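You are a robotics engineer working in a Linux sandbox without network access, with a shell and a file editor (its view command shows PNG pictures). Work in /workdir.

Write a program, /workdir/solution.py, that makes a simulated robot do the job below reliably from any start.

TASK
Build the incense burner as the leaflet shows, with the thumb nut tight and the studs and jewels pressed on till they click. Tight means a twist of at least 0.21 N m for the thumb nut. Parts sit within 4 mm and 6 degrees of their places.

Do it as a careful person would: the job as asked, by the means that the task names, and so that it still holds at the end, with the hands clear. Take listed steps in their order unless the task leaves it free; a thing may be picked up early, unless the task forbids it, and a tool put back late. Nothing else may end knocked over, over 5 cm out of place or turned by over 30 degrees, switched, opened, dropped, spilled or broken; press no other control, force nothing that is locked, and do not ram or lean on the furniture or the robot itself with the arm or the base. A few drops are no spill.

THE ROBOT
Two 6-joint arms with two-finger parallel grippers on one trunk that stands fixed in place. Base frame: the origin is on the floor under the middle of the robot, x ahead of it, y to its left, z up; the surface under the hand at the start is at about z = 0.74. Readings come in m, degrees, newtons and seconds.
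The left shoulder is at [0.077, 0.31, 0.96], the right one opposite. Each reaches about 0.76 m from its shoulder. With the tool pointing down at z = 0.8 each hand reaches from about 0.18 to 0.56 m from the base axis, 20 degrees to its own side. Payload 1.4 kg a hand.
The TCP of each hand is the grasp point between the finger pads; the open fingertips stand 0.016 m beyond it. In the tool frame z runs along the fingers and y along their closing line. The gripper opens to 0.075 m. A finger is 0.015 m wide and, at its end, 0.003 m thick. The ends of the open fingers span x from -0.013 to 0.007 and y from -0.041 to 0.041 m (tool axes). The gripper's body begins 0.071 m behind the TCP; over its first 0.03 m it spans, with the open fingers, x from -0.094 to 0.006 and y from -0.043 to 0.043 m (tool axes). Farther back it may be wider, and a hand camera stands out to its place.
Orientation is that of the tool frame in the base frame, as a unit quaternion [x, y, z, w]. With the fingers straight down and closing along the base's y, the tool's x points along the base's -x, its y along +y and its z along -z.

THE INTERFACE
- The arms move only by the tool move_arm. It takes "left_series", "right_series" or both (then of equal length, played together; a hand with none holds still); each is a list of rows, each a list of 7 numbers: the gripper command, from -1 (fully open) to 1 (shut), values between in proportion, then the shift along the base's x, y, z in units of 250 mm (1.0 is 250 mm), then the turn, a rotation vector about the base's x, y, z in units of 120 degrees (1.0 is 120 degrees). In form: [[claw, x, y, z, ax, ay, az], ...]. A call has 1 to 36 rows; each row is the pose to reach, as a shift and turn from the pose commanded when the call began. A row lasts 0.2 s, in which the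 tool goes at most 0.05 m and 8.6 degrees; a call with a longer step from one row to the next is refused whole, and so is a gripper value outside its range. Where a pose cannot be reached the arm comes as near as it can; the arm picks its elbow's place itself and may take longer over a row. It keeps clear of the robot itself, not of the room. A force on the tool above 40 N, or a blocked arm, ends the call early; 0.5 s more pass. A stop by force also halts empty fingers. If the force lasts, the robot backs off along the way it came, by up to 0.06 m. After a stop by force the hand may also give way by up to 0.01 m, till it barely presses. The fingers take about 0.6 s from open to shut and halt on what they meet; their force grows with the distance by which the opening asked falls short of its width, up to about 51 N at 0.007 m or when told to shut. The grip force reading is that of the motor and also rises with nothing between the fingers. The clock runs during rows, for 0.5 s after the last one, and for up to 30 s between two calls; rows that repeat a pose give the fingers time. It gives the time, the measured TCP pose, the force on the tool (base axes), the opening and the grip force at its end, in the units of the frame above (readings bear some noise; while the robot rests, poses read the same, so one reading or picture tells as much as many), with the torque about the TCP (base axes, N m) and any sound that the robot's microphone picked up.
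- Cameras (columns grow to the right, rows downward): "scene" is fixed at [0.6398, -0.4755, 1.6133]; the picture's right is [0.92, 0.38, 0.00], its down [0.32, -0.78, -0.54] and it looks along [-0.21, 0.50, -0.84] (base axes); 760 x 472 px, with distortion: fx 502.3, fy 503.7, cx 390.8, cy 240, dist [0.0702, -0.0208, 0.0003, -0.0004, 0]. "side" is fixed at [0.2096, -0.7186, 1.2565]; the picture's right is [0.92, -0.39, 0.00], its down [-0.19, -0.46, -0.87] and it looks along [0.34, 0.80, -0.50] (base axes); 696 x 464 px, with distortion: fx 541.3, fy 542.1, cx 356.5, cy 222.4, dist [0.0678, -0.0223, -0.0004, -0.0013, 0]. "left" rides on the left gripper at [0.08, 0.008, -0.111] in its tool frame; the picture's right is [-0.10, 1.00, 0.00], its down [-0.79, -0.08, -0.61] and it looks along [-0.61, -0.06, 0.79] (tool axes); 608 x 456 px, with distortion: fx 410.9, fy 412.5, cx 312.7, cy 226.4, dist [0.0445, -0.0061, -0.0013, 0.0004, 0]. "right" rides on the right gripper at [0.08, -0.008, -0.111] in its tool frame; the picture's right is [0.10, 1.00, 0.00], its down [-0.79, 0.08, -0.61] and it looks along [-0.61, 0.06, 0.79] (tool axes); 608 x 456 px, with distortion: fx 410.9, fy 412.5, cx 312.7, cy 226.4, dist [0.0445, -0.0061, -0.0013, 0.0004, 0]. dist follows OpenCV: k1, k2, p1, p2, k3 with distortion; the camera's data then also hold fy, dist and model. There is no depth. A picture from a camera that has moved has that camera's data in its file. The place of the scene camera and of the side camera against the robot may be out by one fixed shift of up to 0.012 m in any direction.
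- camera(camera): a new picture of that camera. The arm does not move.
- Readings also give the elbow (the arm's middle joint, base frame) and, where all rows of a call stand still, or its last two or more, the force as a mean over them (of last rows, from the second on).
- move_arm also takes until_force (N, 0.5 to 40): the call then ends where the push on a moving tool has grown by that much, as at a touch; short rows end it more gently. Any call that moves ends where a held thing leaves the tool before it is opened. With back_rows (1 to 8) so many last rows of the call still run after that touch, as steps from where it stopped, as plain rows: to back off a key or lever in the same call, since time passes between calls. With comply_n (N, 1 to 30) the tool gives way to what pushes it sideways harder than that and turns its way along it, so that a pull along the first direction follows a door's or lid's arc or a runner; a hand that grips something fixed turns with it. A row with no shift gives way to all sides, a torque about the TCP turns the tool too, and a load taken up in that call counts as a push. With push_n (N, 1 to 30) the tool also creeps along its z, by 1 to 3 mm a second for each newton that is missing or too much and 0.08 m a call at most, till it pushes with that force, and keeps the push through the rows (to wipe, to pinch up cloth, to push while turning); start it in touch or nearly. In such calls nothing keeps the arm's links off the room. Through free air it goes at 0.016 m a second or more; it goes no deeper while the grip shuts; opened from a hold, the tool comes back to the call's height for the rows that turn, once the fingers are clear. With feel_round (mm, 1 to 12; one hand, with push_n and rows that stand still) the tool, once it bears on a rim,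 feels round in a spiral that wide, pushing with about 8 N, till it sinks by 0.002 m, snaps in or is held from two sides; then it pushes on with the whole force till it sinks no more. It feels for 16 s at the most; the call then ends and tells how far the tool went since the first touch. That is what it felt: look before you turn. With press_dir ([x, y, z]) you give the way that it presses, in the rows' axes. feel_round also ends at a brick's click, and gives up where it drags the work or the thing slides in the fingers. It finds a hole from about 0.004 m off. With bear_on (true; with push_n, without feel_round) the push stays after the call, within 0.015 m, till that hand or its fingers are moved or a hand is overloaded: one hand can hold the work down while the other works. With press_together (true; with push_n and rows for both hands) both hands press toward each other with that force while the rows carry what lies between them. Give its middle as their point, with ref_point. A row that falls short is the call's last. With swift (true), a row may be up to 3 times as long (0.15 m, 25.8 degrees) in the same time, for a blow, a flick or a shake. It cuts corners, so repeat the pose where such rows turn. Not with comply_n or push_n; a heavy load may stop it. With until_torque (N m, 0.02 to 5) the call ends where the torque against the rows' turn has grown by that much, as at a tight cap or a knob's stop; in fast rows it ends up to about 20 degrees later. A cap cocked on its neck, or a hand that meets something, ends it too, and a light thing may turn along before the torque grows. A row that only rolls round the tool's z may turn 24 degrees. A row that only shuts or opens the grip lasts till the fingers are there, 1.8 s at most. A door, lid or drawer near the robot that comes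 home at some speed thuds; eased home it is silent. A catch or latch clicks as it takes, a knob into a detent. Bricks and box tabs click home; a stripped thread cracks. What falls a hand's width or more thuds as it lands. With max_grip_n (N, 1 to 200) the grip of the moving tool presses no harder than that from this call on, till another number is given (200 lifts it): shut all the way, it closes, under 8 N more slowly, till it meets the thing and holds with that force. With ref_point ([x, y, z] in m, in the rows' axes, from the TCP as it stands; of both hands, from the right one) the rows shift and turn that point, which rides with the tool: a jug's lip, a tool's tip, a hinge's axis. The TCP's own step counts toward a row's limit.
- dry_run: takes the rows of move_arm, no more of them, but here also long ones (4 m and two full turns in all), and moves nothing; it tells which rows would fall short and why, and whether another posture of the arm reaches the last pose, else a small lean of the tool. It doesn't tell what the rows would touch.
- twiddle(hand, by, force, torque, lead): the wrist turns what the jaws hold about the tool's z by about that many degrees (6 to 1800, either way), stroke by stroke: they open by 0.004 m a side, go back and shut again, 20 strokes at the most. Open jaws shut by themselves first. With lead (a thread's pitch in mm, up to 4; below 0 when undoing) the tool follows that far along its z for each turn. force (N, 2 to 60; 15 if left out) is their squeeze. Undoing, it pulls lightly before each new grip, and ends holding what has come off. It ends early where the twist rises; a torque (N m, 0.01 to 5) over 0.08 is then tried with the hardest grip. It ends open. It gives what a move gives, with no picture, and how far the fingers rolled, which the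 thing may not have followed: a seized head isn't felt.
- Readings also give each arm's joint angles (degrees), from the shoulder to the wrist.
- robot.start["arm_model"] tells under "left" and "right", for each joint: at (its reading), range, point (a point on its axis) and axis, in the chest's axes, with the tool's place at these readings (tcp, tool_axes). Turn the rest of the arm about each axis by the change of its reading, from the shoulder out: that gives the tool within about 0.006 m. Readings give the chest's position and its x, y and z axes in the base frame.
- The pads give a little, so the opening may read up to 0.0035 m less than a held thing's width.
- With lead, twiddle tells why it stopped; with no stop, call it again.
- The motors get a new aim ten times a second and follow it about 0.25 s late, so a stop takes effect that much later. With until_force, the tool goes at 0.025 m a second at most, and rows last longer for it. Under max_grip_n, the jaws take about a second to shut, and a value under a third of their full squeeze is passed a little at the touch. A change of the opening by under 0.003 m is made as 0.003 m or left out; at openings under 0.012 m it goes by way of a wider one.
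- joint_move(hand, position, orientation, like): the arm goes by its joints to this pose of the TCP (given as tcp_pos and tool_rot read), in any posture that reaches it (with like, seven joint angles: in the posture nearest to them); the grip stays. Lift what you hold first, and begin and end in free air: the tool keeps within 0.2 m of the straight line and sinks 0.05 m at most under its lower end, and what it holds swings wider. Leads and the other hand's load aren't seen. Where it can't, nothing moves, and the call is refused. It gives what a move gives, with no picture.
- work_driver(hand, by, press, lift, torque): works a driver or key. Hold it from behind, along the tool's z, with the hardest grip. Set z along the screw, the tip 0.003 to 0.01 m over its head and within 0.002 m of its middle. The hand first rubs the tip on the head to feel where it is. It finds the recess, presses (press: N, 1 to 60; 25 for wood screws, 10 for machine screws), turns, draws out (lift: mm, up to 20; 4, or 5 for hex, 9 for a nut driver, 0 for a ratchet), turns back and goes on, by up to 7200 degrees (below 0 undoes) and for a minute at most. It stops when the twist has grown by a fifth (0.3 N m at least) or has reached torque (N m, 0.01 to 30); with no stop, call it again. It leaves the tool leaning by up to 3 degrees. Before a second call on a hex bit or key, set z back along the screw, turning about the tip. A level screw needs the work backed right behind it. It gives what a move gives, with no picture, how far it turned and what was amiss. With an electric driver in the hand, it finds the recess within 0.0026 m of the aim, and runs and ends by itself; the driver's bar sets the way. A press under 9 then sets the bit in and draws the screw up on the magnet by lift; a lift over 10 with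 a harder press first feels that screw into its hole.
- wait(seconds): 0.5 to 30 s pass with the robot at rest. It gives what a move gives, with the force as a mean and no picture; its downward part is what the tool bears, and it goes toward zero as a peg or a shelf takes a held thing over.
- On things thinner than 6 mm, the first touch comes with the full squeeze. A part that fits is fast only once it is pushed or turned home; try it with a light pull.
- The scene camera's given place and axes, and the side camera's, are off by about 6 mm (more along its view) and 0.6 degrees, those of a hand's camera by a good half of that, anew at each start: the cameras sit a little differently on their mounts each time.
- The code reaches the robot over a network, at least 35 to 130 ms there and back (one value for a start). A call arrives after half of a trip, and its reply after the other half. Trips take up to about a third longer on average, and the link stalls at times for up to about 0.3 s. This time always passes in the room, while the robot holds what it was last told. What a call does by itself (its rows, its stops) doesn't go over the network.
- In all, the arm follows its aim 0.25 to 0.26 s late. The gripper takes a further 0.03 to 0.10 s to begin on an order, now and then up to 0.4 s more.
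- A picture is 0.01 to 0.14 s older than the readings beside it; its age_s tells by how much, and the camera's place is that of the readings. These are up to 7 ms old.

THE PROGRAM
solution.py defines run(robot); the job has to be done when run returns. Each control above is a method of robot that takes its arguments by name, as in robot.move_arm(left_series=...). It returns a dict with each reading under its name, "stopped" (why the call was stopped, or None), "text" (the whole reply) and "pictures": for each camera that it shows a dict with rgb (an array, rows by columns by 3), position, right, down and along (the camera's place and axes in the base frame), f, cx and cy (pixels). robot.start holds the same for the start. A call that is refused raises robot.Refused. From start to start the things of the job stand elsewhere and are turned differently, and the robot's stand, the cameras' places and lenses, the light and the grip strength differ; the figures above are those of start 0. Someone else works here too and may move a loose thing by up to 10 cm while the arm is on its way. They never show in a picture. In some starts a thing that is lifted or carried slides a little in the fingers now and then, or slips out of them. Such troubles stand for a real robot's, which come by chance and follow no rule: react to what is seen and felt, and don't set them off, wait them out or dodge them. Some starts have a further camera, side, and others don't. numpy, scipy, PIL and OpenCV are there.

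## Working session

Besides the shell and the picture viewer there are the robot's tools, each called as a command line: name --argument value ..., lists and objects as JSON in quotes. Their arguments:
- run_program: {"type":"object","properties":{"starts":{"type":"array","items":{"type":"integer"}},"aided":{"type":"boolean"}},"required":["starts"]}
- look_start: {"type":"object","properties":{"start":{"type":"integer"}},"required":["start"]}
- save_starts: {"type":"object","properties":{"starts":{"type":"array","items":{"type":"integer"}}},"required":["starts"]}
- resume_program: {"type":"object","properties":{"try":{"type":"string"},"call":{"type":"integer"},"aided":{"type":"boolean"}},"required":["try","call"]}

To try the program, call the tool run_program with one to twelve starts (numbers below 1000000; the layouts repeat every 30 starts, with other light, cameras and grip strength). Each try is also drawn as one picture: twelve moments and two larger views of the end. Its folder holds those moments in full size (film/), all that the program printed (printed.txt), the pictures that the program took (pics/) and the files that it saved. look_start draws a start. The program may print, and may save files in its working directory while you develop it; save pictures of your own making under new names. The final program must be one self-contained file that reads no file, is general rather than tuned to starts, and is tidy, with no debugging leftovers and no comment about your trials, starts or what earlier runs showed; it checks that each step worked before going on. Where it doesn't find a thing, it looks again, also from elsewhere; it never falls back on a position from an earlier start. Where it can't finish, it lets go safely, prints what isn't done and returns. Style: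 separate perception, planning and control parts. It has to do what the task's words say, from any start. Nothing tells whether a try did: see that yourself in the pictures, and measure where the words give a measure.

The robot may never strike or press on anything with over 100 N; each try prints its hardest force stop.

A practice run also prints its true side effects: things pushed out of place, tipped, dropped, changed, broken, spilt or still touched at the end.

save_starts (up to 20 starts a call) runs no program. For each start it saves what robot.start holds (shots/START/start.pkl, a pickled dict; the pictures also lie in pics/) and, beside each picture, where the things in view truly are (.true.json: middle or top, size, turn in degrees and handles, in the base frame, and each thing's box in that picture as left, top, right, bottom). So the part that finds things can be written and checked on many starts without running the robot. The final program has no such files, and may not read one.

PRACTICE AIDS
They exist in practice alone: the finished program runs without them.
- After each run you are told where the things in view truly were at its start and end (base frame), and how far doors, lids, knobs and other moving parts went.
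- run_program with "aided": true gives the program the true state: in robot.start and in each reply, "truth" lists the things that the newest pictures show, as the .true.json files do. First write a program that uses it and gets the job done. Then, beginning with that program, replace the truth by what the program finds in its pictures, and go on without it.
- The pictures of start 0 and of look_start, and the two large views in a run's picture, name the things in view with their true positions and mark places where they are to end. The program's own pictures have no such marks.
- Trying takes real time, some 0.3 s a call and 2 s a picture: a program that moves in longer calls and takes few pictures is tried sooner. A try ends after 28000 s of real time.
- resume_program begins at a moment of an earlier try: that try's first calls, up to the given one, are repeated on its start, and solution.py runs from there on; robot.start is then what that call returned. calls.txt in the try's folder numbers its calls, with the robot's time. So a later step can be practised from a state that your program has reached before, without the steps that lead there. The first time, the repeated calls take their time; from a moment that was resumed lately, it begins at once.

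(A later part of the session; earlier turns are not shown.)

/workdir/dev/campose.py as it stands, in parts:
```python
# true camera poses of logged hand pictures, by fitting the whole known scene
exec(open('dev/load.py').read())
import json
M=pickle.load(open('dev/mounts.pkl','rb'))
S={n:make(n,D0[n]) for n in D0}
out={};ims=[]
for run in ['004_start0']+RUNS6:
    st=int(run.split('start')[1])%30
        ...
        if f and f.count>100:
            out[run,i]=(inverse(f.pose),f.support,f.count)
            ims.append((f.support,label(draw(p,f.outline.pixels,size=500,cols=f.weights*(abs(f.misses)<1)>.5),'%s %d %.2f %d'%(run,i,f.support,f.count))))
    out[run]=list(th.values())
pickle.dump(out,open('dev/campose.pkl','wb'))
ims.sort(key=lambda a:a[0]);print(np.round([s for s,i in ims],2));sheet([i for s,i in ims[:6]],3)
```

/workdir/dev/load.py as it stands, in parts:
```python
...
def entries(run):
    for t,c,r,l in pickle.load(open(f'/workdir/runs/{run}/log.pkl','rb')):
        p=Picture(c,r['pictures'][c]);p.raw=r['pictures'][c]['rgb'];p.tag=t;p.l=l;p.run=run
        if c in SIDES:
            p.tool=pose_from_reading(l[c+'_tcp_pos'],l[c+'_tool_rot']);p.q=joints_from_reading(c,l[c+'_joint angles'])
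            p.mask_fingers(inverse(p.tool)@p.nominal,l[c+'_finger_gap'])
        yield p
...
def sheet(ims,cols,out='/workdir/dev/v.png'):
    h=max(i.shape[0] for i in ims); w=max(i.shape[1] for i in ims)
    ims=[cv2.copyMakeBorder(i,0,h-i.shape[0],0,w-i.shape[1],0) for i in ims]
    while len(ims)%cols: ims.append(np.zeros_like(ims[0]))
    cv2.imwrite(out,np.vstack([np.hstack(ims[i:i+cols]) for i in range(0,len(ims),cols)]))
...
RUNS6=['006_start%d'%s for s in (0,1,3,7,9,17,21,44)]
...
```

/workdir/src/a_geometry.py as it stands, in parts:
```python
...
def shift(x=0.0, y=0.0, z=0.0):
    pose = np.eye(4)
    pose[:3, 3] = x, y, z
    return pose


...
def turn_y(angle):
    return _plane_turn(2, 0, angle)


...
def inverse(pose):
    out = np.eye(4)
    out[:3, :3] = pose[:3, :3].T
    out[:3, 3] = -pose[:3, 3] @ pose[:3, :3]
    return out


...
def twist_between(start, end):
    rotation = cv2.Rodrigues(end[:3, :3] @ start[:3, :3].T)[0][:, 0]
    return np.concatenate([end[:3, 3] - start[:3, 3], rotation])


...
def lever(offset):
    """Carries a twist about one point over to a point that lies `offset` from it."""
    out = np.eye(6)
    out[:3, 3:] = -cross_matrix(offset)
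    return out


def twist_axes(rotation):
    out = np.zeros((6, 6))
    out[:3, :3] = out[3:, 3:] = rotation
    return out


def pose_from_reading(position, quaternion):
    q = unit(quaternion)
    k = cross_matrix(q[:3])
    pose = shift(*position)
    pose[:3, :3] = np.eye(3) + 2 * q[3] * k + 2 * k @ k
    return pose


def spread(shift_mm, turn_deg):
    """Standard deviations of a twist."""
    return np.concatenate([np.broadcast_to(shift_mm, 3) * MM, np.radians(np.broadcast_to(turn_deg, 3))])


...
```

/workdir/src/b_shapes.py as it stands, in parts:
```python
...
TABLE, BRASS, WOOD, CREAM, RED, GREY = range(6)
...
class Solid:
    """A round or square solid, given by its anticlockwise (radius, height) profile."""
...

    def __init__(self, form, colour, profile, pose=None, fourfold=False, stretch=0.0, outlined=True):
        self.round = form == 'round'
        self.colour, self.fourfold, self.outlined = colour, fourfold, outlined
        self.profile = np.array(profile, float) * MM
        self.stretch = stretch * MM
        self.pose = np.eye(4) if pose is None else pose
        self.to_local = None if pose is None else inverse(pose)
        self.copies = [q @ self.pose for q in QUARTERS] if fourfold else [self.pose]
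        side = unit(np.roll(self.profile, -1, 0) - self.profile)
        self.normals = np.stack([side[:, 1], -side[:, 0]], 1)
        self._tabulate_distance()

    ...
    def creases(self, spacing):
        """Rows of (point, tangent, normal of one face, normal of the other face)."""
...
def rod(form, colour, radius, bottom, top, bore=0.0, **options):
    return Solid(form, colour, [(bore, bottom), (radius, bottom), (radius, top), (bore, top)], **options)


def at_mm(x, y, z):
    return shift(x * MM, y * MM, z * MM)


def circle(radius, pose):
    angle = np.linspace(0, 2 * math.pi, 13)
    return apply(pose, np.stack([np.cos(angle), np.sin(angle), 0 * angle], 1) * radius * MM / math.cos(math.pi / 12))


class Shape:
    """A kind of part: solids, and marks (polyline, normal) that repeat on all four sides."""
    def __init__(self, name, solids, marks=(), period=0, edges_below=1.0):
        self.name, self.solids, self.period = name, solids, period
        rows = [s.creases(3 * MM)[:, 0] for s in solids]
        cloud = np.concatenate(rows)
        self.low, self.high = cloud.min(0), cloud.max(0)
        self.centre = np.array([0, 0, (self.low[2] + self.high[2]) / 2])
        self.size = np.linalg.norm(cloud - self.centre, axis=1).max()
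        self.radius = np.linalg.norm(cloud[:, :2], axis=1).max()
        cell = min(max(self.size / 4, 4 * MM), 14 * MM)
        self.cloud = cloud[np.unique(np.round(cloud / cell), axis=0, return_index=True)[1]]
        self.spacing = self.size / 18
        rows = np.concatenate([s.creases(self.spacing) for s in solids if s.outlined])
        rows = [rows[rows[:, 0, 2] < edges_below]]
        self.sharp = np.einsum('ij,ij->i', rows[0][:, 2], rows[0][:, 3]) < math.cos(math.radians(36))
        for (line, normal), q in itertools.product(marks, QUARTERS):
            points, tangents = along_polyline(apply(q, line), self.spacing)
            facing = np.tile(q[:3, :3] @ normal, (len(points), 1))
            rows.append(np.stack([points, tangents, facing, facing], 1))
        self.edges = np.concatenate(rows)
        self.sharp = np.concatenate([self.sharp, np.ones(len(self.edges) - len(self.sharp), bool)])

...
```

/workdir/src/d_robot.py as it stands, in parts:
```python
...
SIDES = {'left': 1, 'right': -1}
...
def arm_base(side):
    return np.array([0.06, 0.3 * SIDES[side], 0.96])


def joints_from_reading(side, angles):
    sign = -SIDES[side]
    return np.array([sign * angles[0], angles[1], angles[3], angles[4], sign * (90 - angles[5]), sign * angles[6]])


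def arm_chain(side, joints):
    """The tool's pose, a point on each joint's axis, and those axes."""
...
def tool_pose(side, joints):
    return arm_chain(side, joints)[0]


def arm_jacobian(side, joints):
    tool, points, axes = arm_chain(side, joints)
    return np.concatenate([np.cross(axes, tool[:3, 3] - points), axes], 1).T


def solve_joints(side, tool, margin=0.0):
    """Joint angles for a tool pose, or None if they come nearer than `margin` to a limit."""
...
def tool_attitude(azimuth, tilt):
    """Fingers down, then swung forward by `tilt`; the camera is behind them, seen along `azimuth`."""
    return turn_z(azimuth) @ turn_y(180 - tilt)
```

View /workdir/dev/v_stud.png

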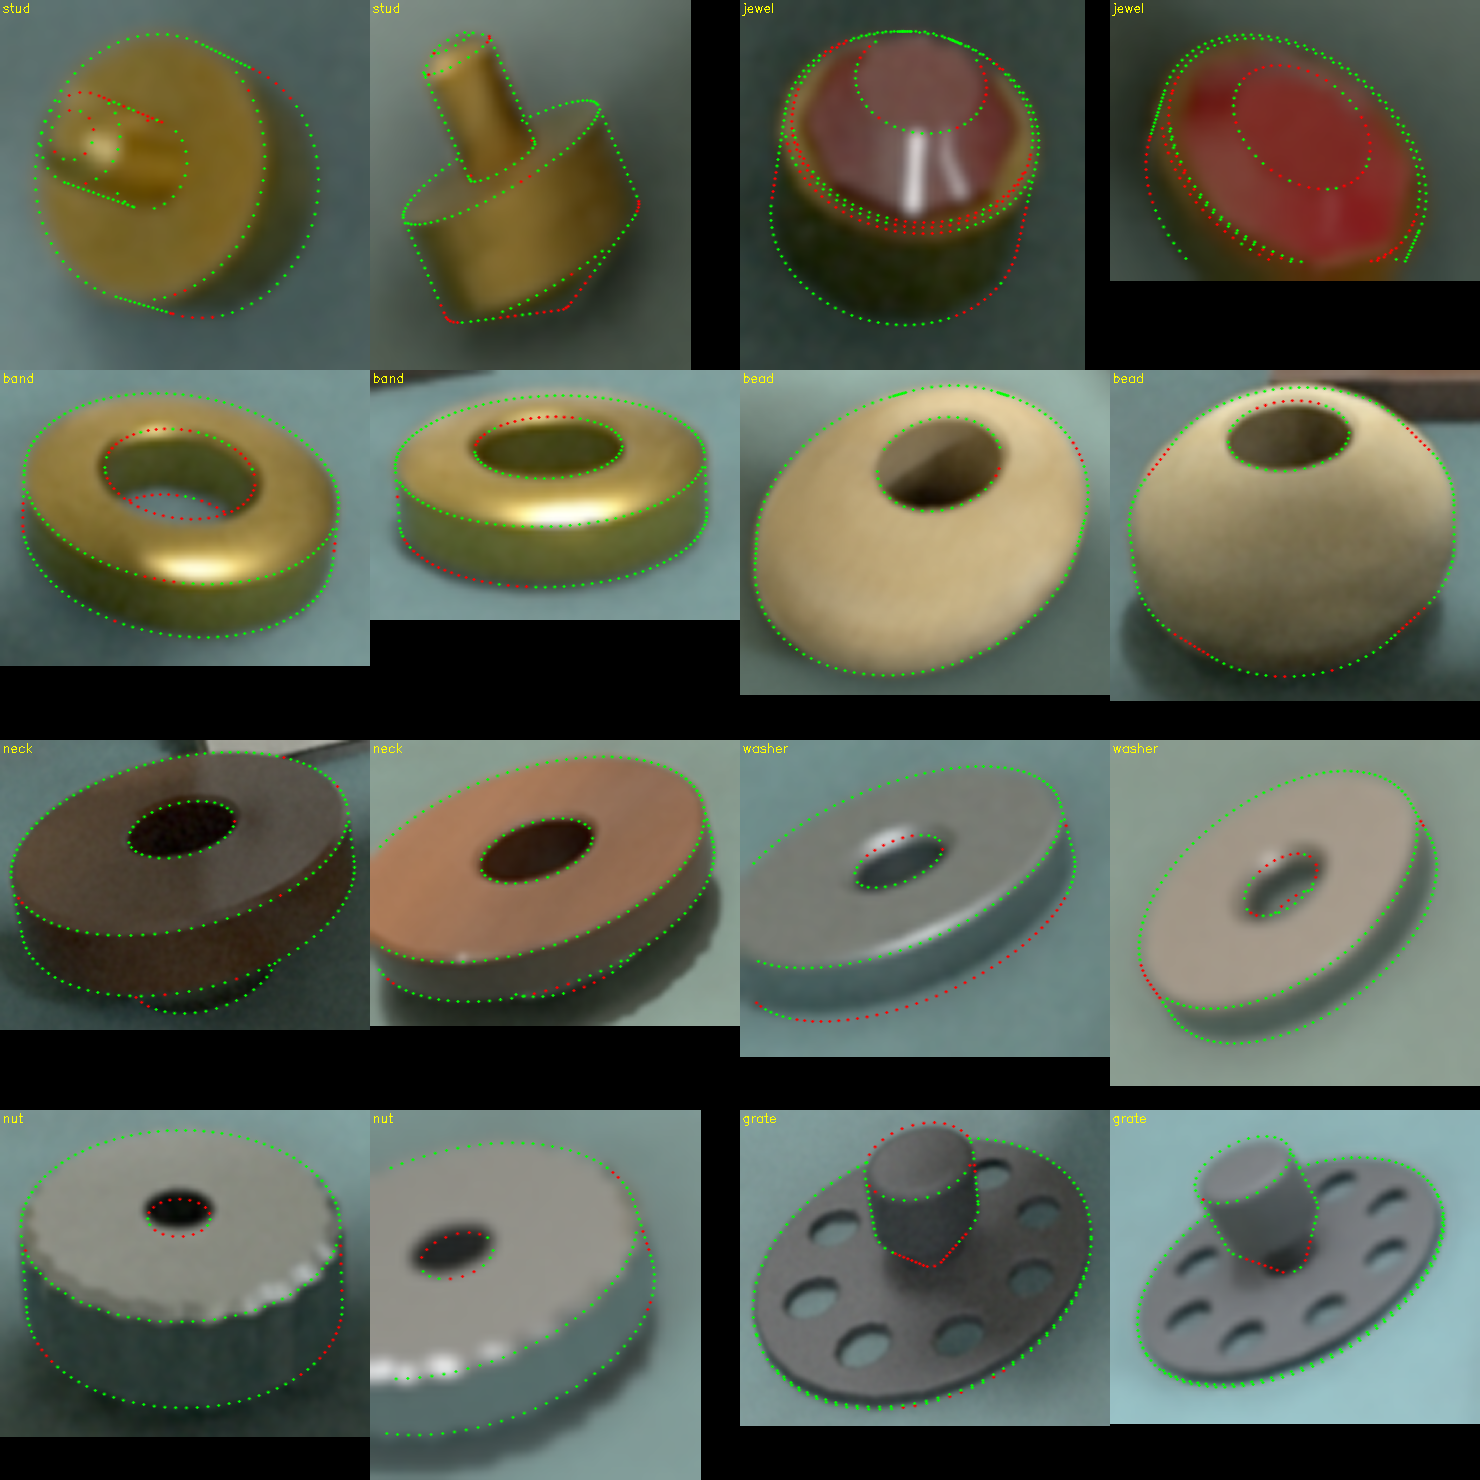

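View /workdir/dev/v_capital.png

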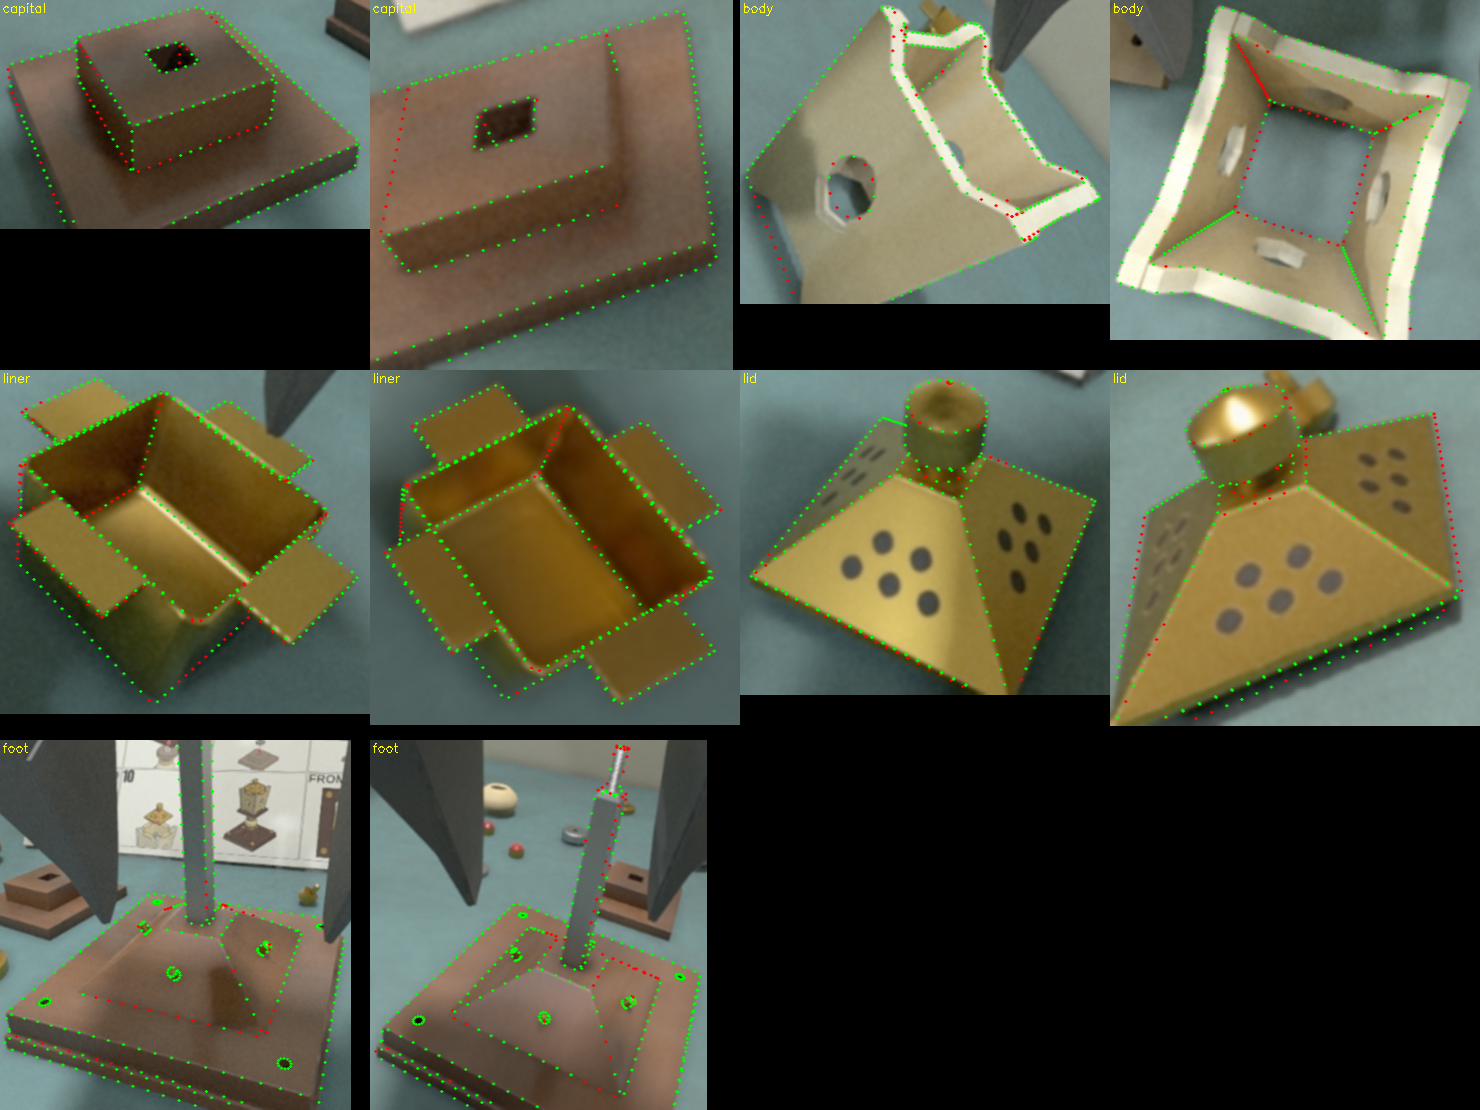

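```bash
cd /workdir && python3 - <<'E'
s=open('src/b_shapes.py').read()
s=s.replace("""fourfold=False, stretch=0.0, outlined=True):""","""fourfold=False, stretch=0.0, outlined=True, crisp=True):""")
s=s.replace("self.colour, self.fourfold, self.outlined = colour, fourfold, outlined","self.colour, self.fourfold, self.outlined, self.crisp = colour, fourfold, outlined, crisp")
old=s[s.index("        rows = np.concatenate([s.creases(self.spacing) for s in solids if s.outlined])"):s.index("        for (line, normal), q in itertools")]
new='''        creases = [(s.creases(self.spacing), s.crisp) for s in solids if s.outlined]
        rows = [edges for edges, _ in creases]
        sharp = [crisp & (np.einsum('ij,ij->i', e[:, 2], e[:, 3]) < math.cos(math.radians(36))) for e, crisp in creases]
        low = np.concatenate(rows)[:, 0, 2] < edges_below
        rows, self.sharp = [np.concatenate(rows)[low]], np.concatenate(sharp)[low]
'''
s=s.replace(old,new)
open('src/b_shapes.py','w').write(s)
E
cat > src/c_parts.py <<'E'
STUD_SEAT = at_mm(58, 58, 19.7)
JEWEL_SEAT = at_mm(33.4, 0, 30.7) @ turn_y(37)
WINDOW = at_mm(38, 0, 50) @ turn_y(96.3)


def body_rim(inset):
    corners = [(43.5, inset - 43.5, 99.7), (43.5, -33, 99.7), (42.4, -22, 89.6)]
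    line = np.array(corners + [(x, -y, z) for x, y, z in corners[::-1]]) - [inset, 0, 0]
    return line * MM, UP


SHAPES = {shape.name: shape for shape in [
    Shape('foot', [Solid('square', WOOD, [(0, 0), (72, 0), (72, 7), (70, 7), (70, 19.7), (47.7, 19.7), (16, 44), (0, 44)]),
                   rod('square', GREY, 5.9, 44, 143.5), rod('round', GREY, 2.9, 143.5, 164),
                   rod('round', BRASS, 2.2, 0, 5.7, pose=JEWEL_SEAT, fourfold=True)],
          [(circle(2.6, STUD_SEAT), UP)], period=90),
    Shape('stud', [Solid('round', BRASS, [(0, -10), (1.2, -10), (2.2, -9), (2.2, 0), (0, 0)], crisp=False),
                   Solid('round', BRASS, [(0, 0), (7, 0), (7, 7.6), (0.3, 12), (0, 12)])]),
    Shape('jewel', [rod('round', BRASS, 7.9, 0, 8),
                    Solid('round', RED, [(0, 8), (6.9, 8), (3.8, 12), (0, 12)], crisp=False)]),
    Shape('band', [Solid('round', BRASS, [(8.9, 0), (14, 0), (18.8, 1.3), (18.8, 8.7), (14, 10), (8.9, 10)])]),
    Shape('bead', [Solid('round', CREAM, [(8.8, 0), (11.3, 0), (17.5, 3.3), (21.7, 8), (23.8, 12.5), (23.8, 19.5),
                                          (21.7, 24), (17.5, 28.7), (11.3, 32), (8.8, 32)])]),
    Shape('neck', [Solid('round', WOOD, [(8.9, 0), (13, 0), (13, 8), (27.7, 14.7), (27.7, 24), (8.9, 24)])]),
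    Shape('capital', [Solid('square', WOOD, [(6.5, 0), (41.7, 0), (42, 10), (23.4, 10), (23.5, 26), (6.5, 26)])],
          period=90),
    Shape('washer', [rod('round', GREY, 12.9, 0, 6, bore=3.4)]),
    Shape('nut', [rod('round', GREY, 14.2, 7, 15, bore=2.8), rod('round', GREY, 6, 0, 7, bore=2.8, outlined=False)]),
    Shape('body', [Solid('square', CREAM, [(24.6, 0), (32.3, 0), (42.4, 89.6), (34.7, 89.6)]),
                   rod('square', CREAM, 3, 89.6, 99, pose=at_mm(39.5, 37, 0), stretch=2, fourfold=True, outlined=False)],
          [body_rim(0), body_rim(7.7), (circle(10.8, WINDOW), WINDOW[:3, 2])], period=90, edges_below=88 * MM),
    Shape('liner', [Solid('square', BRASS, [(0, 0), (25.4, 0), (29.2, 36), (28.2, 36), (24.6, 1.5), (0, 1.5)]),
                    rod('square', BRASS, 7.4, 35, 36, pose=at_mm(36.6, 0, 0), stretch=7.8, fourfold=True)], period=90),
    Shape('grate', [rod('round', GREY, 21, 0, 1.5), rod('round', GREY, 4, 1.5, 9, outlined=False),
                    rod('round', GREY, 6.3, 9, 21)]),
    Shape('lid', [Solid('square', BRASS, [(0, 0), (26, 0), (26, 7.6), (30.5, 7.6), (30.5, 8.2), (7.9, 30), (0, 30)]),
                  Solid('round', BRASS, [(0, 30), (5.4, 30), (5.4, 34), (8.7, 36.4), (8.7, 46.8), (0.5, 53), (0, 53)])],
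          period=90),
    Shape('strip', [rod('square', CREAM, 15, 0, 12, stretch=65)], period=180),
]}


E
sed -i 's/^S={n:make(n,D0\[n\]) for n in D0}/S=SHAPES/; s/out\[run,i\]=(inverse(f.pose),f.support,f.count)/out[run,i]=(inverse(f.pose),f.support,f.count,f.information)/' dev/campose.py && python3 dev/campose.py | tail -3
cat > dev/errfit.py <<'E'
exec(open('dev/load.py').read())
from scipy.optimize import minimize
M=pickle.load(open('dev/mounts.pkl','rb'));C=pickle.load(open('dev/campose.pkl','rb'))
G={}
def grav(h,q):
    tool,P,A=arm_chain(h,q)
    ms=[(1,1.2,(P[1]+P[2])/2),(2,.85,(P[2]+P[3])/2),(3,.46,P[4]),(4,.35,P[4]+tool[:3,2]*.03),(5,.6,P[4]+tool[:3,2]*.09+tool[:3,0]*.02)]
    return np.array([sum(A[j]@np.cross(c-P[j],-UP*9.81*m) for k,m,c in ms if k>=j) for j in range(6)])
for run in ['004_start0']+RUNS6:
    for i,p in enumerate(entries(run)):
        if (run,i) in C and p.name in SIDES and C[run,i][1]>.55:
            cam,sup,cnt,info=C[run,i];r=run.replace('004','006');m=M[r,p.name]
            e=twist_between(p.tool@p.mount@inverse(p.mount),cam@inverse(m))
            L=lever(p.tool[:3,3])@twist_axes(cam[:3,:3]);R=L@np.linalg.inv(info+np.eye(6))@L.T
            G.setdefault((r,p.name),[]).append((e,R,arm_jacobian(p.name,p.q),grav(p.name,p.q),p.tool,p.q,p.name))
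pickle.dump(G,open('dev/errdata.pkl','wb'))
names=['dq%d'%i for i in range(6)]+['pat','bxy','bz','brot','tpos','trot']+['g1','g2','g3','g4']+['sc']+['w%d'%i for i in range(6)]+['wpos','R']
D=[]
for k,V in G.items():
    y=np.concatenate([v[0] for v in V]);n=len(V);K=[]
    J=np.concatenate([v[2] for v in V])*math.pi/180
    for i in range(6): K.append(np.outer(J[:,i],J[:,i]))
    u=J@[0,1,-1.2,1.5,0,0];K.append(np.outer(u,u))
    B=np.concatenate([lever(v[4][:3,3]-arm_base(v[6])) for v in V]);T=np.concatenate([twist_axes(v[4][:3,:3]) for v in V])
    for F in (B[:,:2]*MM,B[:,2:3]*MM,B[:,3:]*math.pi/180,T[:,:3]*MM,T[:,3:]*math.pi/180): K.append(F@F.T)
    Gm=np.concatenate([v[2]*v[3] for v in V])*math.pi/180
    for i in range(1,5): K.append(np.outer(Gm[:,i],Gm[:,i]))
    F=np.concatenate([v[2]*(v[5]-[0,30,90,50,0,0])/100 for v in V])*math.pi/180;K.append(F@F.T)
    from scipy.linalg import block_diag as bd
    for i in range(6): K.append(bd(*[np.outer(v[2][:,i],v[2][:,i])*(math.pi/180)**2 for v in V]))
    K.append(bd(*[np.diag(spread(1,0)**2)]*n));K.append(bd(*[v[1] for v in V]))
    D.append((y,np.array(K),np.c_[Gm[:,1:5],J[:,1:4]]))
def nll(x,out=False):
    s=np.exp(2*x);Ki=[np.linalg.inv(np.tensordot(s,K,1)) for y,K,X in D]
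    N=sum(X.T@W@X for (y,K,X),W in zip(D,Ki));b=np.linalg.solve(N,sum(X.T@W@y for (y,K,X),W in zip(D,Ki)))
    if out: return b,np.sqrt(np.diag(np.linalg.inv(N))),Ki
    f=0;g=0
    for (y,K,X),W in zip(D,Ki):
        a=W@(y-X@b);f+=.5*(y-X@b)@a-.5*np.linalg.slogdet(W)[1];g=g+s*np.tensordot(K,W-np.outer(a,a),2)
    return f,g
r=minimize(nll,np.zeros(len(names)),jac=True,method='L-BFGS-B',bounds=[(-4,3)]*len(names))
print(r.fun,{n:round(float(v),2) for n,v in zip(names,np.exp(r.x))});b,sd,Ki=nll(r.x,True);print(b,sd)
for (k,V),(y,K,X),W in zip(G.items(),D,Ki):
    J=np.concatenate([v[2] for v in V])*math.pi/180;s=np.exp(2*r.x);u=np.array([0,1,-1.2,1.5,0,0]);print(k,(np.diag(s[:6])+s[6]*np.outer(u,u))@J.T@W@(y-X@b))
print(np.mean([v[3] for V in G.values() for v in V],0))
E
python3 dev/errfit.py
```

```text
 0.73 0.73 0.73 0.73 0.74 0.74 0.74 0.74 0.74 0.74 0.74 0.74 0.74 0.74 0.74 0.74 0.74 0.74 0.74 0.74 0.74 0.75 0.75 0.75 0.75 0.75 0.75 0.75 0.75 0.75 0.75 0.75 0.75 0.75 0.76 0.76 0.76 0.76 0.76
 0.76 0.76 0.76 0.76 0.76 0.76 0.76 0.76 0.77 0.77 0.77 0.77 0.77 0.77 0.77 0.77 0.77 0.77 0.77 0.78 0.78 0.78 0.78 0.78 0.78 0.79 0.79 0.79 0.79 0.79 0.79 0.8  0.8  0.8  0.81 0.81 0.81 0.81 0.81
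 0.81 0.82 0.83]
-5930.609294909782 {'dq0': 0.02, 'dq1': 0.04, 'dq2': 0.02, 'dq3': 2.51, 'dq4': 1.53, 'dq5': 2.38, 'pat': 0.32, 'bxy': 7.8, 'bz': 2.98, 'brot': 0.63, 'tpos': 0.02, 'trot': 0.06, 'g1': 0.02, 'g2': 0.02, 'g3': 0.11, 'g4': 0.02, 'sc': 0.07, 'w0': 0.1, 'w1': 0.04, 'w2': 0.02, 'w3': 0.06, 'w4': 0.1, 'w5': 0.06, 'wpos': 0.54, 'R': 0.87}
[ 0.04  0.06  0.52  0.88  0.23 -0.09 -0.1 ] [0.01 0.04 0.05 0.12 0.13 0.23 0.64]
('006_start0', 'right') [ 0.   -0.08  0.09  0.33 -1.67  0.52]
('006_start0', 'left') [-0.   -0.23  0.27 -4.13  1.99  0.15]
('006_start1', 'left') [-0.   -0.05  0.06  1.69  1.14  0.32]
('006_start1', 'right') [-0.   -0.18  0.21 -4.21  1.48 -2.36]
('006_start3', 'left') [ 0.    0.03 -0.03  2.6  -2.83 -3.57]
('006_start3', 'right') [ 0.    0.34 -0.4   2.83 -0.63 -0.42]
('006_start7', 'left') [ 0.    0.14 -0.18 -0.99 -1.63  2.42]
('006_start7', 'right') [-0.   -0.02  0.04  3.16  1.5   4.87]
('006_start9', 'left') [ 0.   -0.02  0.03  1.22 -2.91 -1.76]
('006_start9', 'right') [ 0.   -0.51  0.62 -4.95 -0.84 -0.83]
('006_start17', 'left') [ 0.   -0.1   0.11 -3.03 -1.1  -2.98]
('006_start17', 'right') [-0.    0.42 -0.49  2.11  0.34  0.31]
('006_start21', 'left') [ 0.    0.56 -0.66  3.95 -0.7   3.54]
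('006_start21', 'right') [ 0.   -0.07  0.07 -1.63 -0.19 -0.01]
('006_start44', 'left') [ 0.   -0.08  0.1   0.99 -0.97 -4.04]
('006_start44', 'right') [-0.   -0.14  0.16  0.07  1.28 -0.55]
[ 0.    7.85  4.65  0.21 -0.   -0.  ]
```

```bash
cd /workdir && df -h . | tail -1 && du -sh runs
cat > dev/e5.py <<'E'
import pickle
def run(robot):
    rng=np.random.default_rng(1);log=[];last=robot.start
    cmd={h:solve_joints(h,pose_from_reading(last[h+'_tcp_pos'],last[h+'_tool_rot']),-9) for h in SIDES}
    def go(T,n,hold=1,claw=-1):
        kw={}
        for h in T:
            P0=tool_pose(h,cmd[h]);rows=[]
            for u in list(np.arange(1,n+1)/n)+[1]*hold:
                t=twist_between(P0,tool_pose(h,cmd[h]+(T[h]-cmd[h])*u));rows.append([claw,*map(float,t[:3]/.25),*map(float,np.degrees(t[3:])/120)])
            kw[h+'_series']=rows;cmd[h]=T[h].copy()
        r=robot.move_arm(**kw);log.append(({h:cmd[h].copy() for h in cmd},{k:v for k,v in r.items() if k!='pictures'},hold));return r
    Q={h:solve_joints(h,shift(.46,.27*SIDES[h],.9)@tool_attitude(0,0)) for h in SIDES}
    go(Q,10)
    for x in list(range(0,9))+list(range(8,-9,-1))+list(range(-8,5)): go({h:Q[h]+.1*x for h in Q},1)
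    for k in range(24):
        d=rng.normal(size=6)*[.5,1,.3][k%3];go({h:Q[h]+d for h in Q},2,hold=0)
        if k%3==0: go({h:Q[h]+d for h in Q},1,hold=5)
    for k in range(10):
        T={h:solve_joints(h,shift(rng.uniform(.3,.44),rng.uniform(.2,.3)*SIDES[h],rng.uniform(.88,.92))@tool_attitude(rng.uniform(-40,40),rng.uniform(0,20))) for h in SIDES}
        go(T,16)
    pickle.dump(log,open('log.pkl','wb'))
E
cat src/a_geometry.py src/d_robot.py dev/e5.py > solution.py
```

```text
/dev/vda        252G  1.9G   80G   3% /
322M	runs
```

run_program --starts '[0,1,3]'

```text
start 0: the program ran to its end; ended at 119 s after 82 calls; force stops 0; side effects: none; picture: runs/007_start0/film.png
truly, at the start (base frame, m): burner foot middle [0.5, 0.018, 0.822], turned -90.0 degrees; brass band middle [0.386, 0.267, 0.745], turned -54.0 degrees; turned bead middle [0.473, 0.218, 0.756], turned 84.0 degrees; brass band middle [0.468, 0.153, 0.745], turned -20.0 degrees; flared neck middle [0.617, 0.318, 0.752], turned -56.0 degrees; square capital middle [0.562, 0.174, 0.753], turned -98.0 degrees; thick washer middle [0.47, 0.327, 0.743], turned -98.0 degrees; burner body middle [0.483, -0.287, 0.79], turned 172.0 degrees; brass liner middle [0.687, -0.225, 0.758], turned -71.0 degrees; iron grate middle [0.323, -0.145, 0.75], turned -74.0 degrees; pierced lid middle [0.621, -0.117, 0.766], turned 13.0 degrees; thumb nut middle [0.395, 0.191, 0.747], turned -48.0 degrees; brass corner stud middle [0.463, -0.119, 0.749], turned -60.0 degrees; red jewel middle [0.344, 0.075, 0.746], turned 11.0 degrees; brass corner stud middle [0.629, -0.023, 0.749], turned 75.0 degrees; red jewel middle [0.339, -0.205, 0.746], turned -173.0 degrees
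truly, at the end (base frame, m): burner foot middle [0.5, 0.018, 0.822], turned -90.0 degrees; brass band middle [0.386, 0.267, 0.745], turned -54.0 degrees; turned bead middle [0.473, 0.218, 0.756], turned 84.0 degrees; brass band middle [0.468, 0.153, 0.745], turned -20.0 degrees; flared neck middle [0.617, 0.318, 0.752], turned -56.0 degrees; square capital middle [0.562, 0.174, 0.753], turned -98.0 degrees; thick washer middle [0.47, 0.327, 0.743], turned -98.0 degrees; burner body middle [0.483, -0.287, 0.79], turned 172.0 degrees; brass liner middle [0.687, -0.225, 0.758], turned -71.0 degrees; iron grate middle [0.323, -0.145, 0.75], turned -74.0 degrees; pierced lid middle [0.621, -0.117, 0.766], turned 13.0 degrees; thumb nut middle [0.395, 0.191, 0.747], turned -48.0 degrees; brass corner stud middle [0.463, -0.119, 0.749], turned -60.0 degrees; red jewel middle [0.344, 0.075, 0.746], turned 11.0 degrees; brass corner stud middle [0.629, -0.023, 0.749], turned 75.0 degrees; red jewel middle [0.339, -0.205, 0.746], turned -173.0 degrees

start 1: the program ran to its end; ended at 118 s after 82 calls; force stops 0; side effects: none; picture: runs/007_start1/film.png
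truly, at the start (base frame, m): burner foot middle [0.5, -0.032, 0.822], turned -90.0 degrees; brass band middle [0.386, 0.093, 0.745], turned 18.0 degrees; turned bead middle [0.527, 0.353, 0.756], turned -29.0 degrees; brass band middle [0.645, 0.02, 0.745], turned -134.0 degrees; flared neck middle [0.359, 0.167, 0.752], turned 165.0 degrees; square capital middle [0.56, 0.126, 0.753], turned -173.0 degrees; thick washer middle [0.515, 0.209, 0.743], turned -56.0 degrees; burner body middle [0.583, -0.25, 0.79], turned -73.0 degrees; brass liner middle [0.734, -0.405, 0.758], turned 56.0 degrees; iron grate middle [0.625, -0.055, 0.75], turned 143.0 degrees; pierced lid middle [0.465, -0.18, 0.766], turned -91.0 degrees; thumb nut middle [0.377, 0.241, 0.747], turned -164.0 degrees; brass corner stud middle [0.333, -0.264, 0.749], turned -131.0 degrees; red jewel middle [0.61, -0.142, 0.746], turned -90.0 degrees; brass corner stud middle [0.409, -0.431, 0.749], turned 20.0 degrees; red jewel middle [0.454, 0.167, 0.746], turned -175.0 degrees
truly, at the end (base frame, m): burner foot middle [0.5, -0.032, 0.822], turned -90.0 degrees; brass band middle [0.386, 0.093, 0.745], turned 18.0 degrees; turned bead middle [0.527, 0.353, 0.756], turned -29.0 degrees; brass band middle [0.645, 0.02, 0.745], turned -134.0 degrees; flared neck middle [0.359, 0.167, 0.752], turned 165.0 degrees; square capital middle [0.56, 0.126, 0.753], turned -173.0 degrees; thick washer middle [0.515, 0.209, 0.743], turned -56.0 degrees; burner body middle [0.583, -0.25, 0.79], turned -73.0 degrees; brass liner middle [0.734, -0.405, 0.758], turned 56.0 degrees; iron grate middle [0.625, -0.055, 0.75], turned 143.0 degrees; pierced lid middle [0.465, -0.18, 0.766], turned -91.0 degrees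; thumb nut middle [0.377, 0.241, 0.747], turned -164.0 degrees; brass corner stud middle [0.333, -0.264, 0.749], turned -131.0 degrees; red jewel middle [0.61, -0.142, 0.746], turned -90.0 degrees; brass corner stud middle [0.409, -0.431, 0.749], turned 20.0 degrees; red jewel middle [0.454, 0.167, 0.746], turned -175.0 degrees

start 3: the program ran to its end; ended at 121 s after 82 calls; force stops 0; side effects: none; picture: runs/007_start3/film.png
truly, at the start (base frame, m): burner foot middle [0.5, 0.118, 0.822], turned -90.0 degrees; brass band middle [0.49, 0.438, 0.745], turned -45.0 degrees; turned bead middle [0.377, 0.427, 0.756], turned -5.0 degrees; brass band middle [0.541, 0.54, 0.745], turned -16.0 degrees; flared neck middle [0.634, 0.181, 0.752], turned 125.0 degrees; square capital middle [0.604, 0.424, 0.753], turned -49.0 degrees; thick washer middle [0.546, 0.263, 0.743], turned 166.0 degrees; burner body middle [0.534, -0.1, 0.79], turned -86.0 degrees; brass liner middle [0.672, -0.185, 0.758], turned -32.0 degrees; iron grate middle [0.439, -0.264, 0.75], turned -84.0 degrees; pierced lid middle [0.333, 0.186, 0.766], turned 35.0 degrees; thumb nut middle [0.471, 0.283, 0.747], turned -162.0 degrees; brass corner stud middle [0.534, 0.222, 0.749], turned 149.0 degrees; red jewel middle [0.303, 0.028, 0.746], turned 99.0 degrees; brass corner stud middle [0.53, 0.02, 0.749], turned 2.0 degrees; red jewel middle [0.303, -0.031, 0.746], turned -12.0 degrees
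truly, at the end (base frame, m): burner foot middle [0.5, 0.118, 0.822], turned -90.0 degrees; brass band middle [0.49, 0.438, 0.745], turned -45.0 degrees; turned bead middle [0.377, 0.427, 0.756], turned -5.0 degrees; brass band middle [0.541, 0.54, 0.745], turned -16.0 degrees; flared neck middle [0.634, 0.181, 0.752], turned 125.0 degrees; square capital middle [0.604, 0.424, 0.753], turned -49.0 degrees; thick washer middle [0.546, 0.263, 0.743], turned 166.0 degrees; burner body middle [0.534, -0.1, 0.79], turned -86.0 degrees; brass liner middle [0.672, -0.185, 0.758], turned -32.0 degrees; iron grate middle [0.439, -0.264, 0.75], turned -84.0 degrees; pierced lid middle [0.333, 0.186, 0.766], turned 35.0 degrees; thumb nut middle [0.471, 0.283, 0.747], turned -162.0 degrees; brass corner stud middle [0.534, 0.222, 0.749], turned 149.0 degrees; red jewel middle [0.303, 0.028, 0.746], turned 99.0 degrees; brass corner stud middle [0.53, 0.02, 0.749], turned 2.0 degrees; red jewel middle [0.303, -0.031, 0.746], turned -12.0 degrees
```

```bash
cd /workdir && python3 -c "import matplotlib; print(matplotlib.__version__)"; cat > dev/t3.py <<'E'
exec(open('dev/load.py').read())
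def plot(series,xr,yr,t,W=260,H=200):
    im=np.full((H,W,3),255,np.uint8);f=lambda x,y:(int((x-xr[0])/(xr[1]-xr[0])*W),int(H-(y-yr[0])/(yr[1]-yr[0])*H))
    for y in np.arange(-2,2.1,.25): cv2.line(im,f(xr[0],y),f(xr[1],y),(200,200,200) if y else (0,0,0))
    for (x,y,l),c in zip(series,[(255,0,0),(0,0,255),(0,150,0),(0,0,0)]):
        P=[f(a,b) for a,b in zip(x,y)]
        for a in P: cv2.circle(im,a,2,c,-1)
        if l: cv2.polylines(im,[np.array(P)],False,c)
    cv2.rectangle(im,(0,0),(W,H),0);cv2.putText(im,t,(3,12),0,.4,0);return im
ims=[]
for s,h in ((0,'left'),(1,'right'),(3,'left')):
    L=pickle.load(open(f'runs/007_start{s}/log.pkl','rb'))
    c=np.array([l[0][h] for l in L]);q=np.array([solve_joints(h,pose_from_reading(l[1][h+'_tcp_pos'],l[1][h+'_tool_rot']),-9) for l in L])
    qr=np.array([joints_from_reading(h,l[1][h+'_joint angles']) for l in L]);print((q-qr).mean(0),(q-qr).std(0))
    tau=np.array([arm_jacobian(h,a).T@np.r_[l[1][h+'_force'],l[1][h+'_wrist_torque']] for a,l in zip(q,L)])
    print('kp',[round(np.polyfit(np.radians(c-q)[:,j],tau[:,j],1)[0],1) for j in range(6)],'tau sd',tau.std(0))
    for j in range(6): ims.append(plot([(c[:40,j]-c[0,j],q[:40,j]-c[0,j],1)],(-1,1),(-1,1),'stair %d %s j%d'%(s,h,j)))
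    for j in range(6): ims.append(plot([((c[1:]-q[:-1])[40:-10,j],(c-q)[41:-10,j],0),(np.clip((c[1:]-q[:-1])[-10:,j],-2.4,2.4),(c-q)[-10:,j],0)],(-2.5,2.5),(-1,1),'lag vs step'))
sheet(ims,6)
print(L[5][1]['text'])
E
python3 dev/t3.py
```

```text
[ 0.   -0.    0.01 -0.   -0.01  0.01] [0.04 0.06 0.09 0.08 0.04 0.05]
kp [np.float64(-24.1), np.float64(-3.6), np.float64(-11.9), np.float64(-10.3), np.float64(-8.3), np.float64(-2.4)] tau sd [0.19 0.36 0.72 0.55 0.09 0.04]
[ 0.01  0.01 -0.01  0.01 -0.01 -0.  ] [0.04 0.06 0.1  0.08 0.05 0.05]
kp [np.float64(-34.8), np.float64(-7.5), np.float64(-9.5), np.float64(-15.6), np.float64(-13.2), np.float64(-3.6)] tau sd [0.24 0.33 0.69 0.54 0.11 0.05]
[-0.  0. -0.  0. -0. -0.] [0.04 0.07 0.1  0.09 0.05 0.05]
kp [np.float64(-42.1), np.float64(12.5), np.float64(-11.7), np.float64(-20.3), np.float64(-7.8), np.float64(-3.8)] tau sd [0.23 0.35 0.77 0.62 0.11 0.04]
t: 7.8
left_tcp_pos: [0.4562, 0.2739, 0.898]
left_tool_rot: [0.001, 1.0, 0.003, -0.009]
left_force: [-0.8, 0.1, 0.5]
left_wrist_torque: [0.02, 0.01, -0.03]
left_finger_gap: 0.075
left_grasp_force: 0.1
left_joint angles: [3.5, 41.2, 0.0, 67.3, 72.5, 90.2, 3.4]
left_elbow: [0.2538, 0.2881, 1.1591]
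right_tcp_pos: [0.4561, -0.267, 0.8974]
right_tool_rot: [-0.001, 1.0, 0.002, -0.008]
right_force: [-1.0, 0.4, -0.1]
right_wrist_torque: [0.0, -0.02, 0.0]
right_finger_gap: 0.075
right_grasp_force: 0.0
right_joint angles: [4.2, 41.2, 0.0, 67.5, 72.2, 89.8, 4.1]
right_elbow: [0.2528, -0.2858, 1.1592]
left joints allow a turn about the tool's z of: [120.0, -120.0]
right joints allow a turn about the tool's z of: [110.0, -120.0]
chest position: [-0.0, -0.0, 0.96]
chest axes: [[1.0, 0.0, 0.0], [0.0, 1.0, 0.0], [0.0, 0.0, 1.0]]Traceback (most recent call last):
  File "<string>", line 1, in <module>
    import matplotlib; print(matplotlib.__version__)
    ^^^^^^^^^^^^^^^^^
ModuleNotFoundError: No module named 'matplotlib'
```

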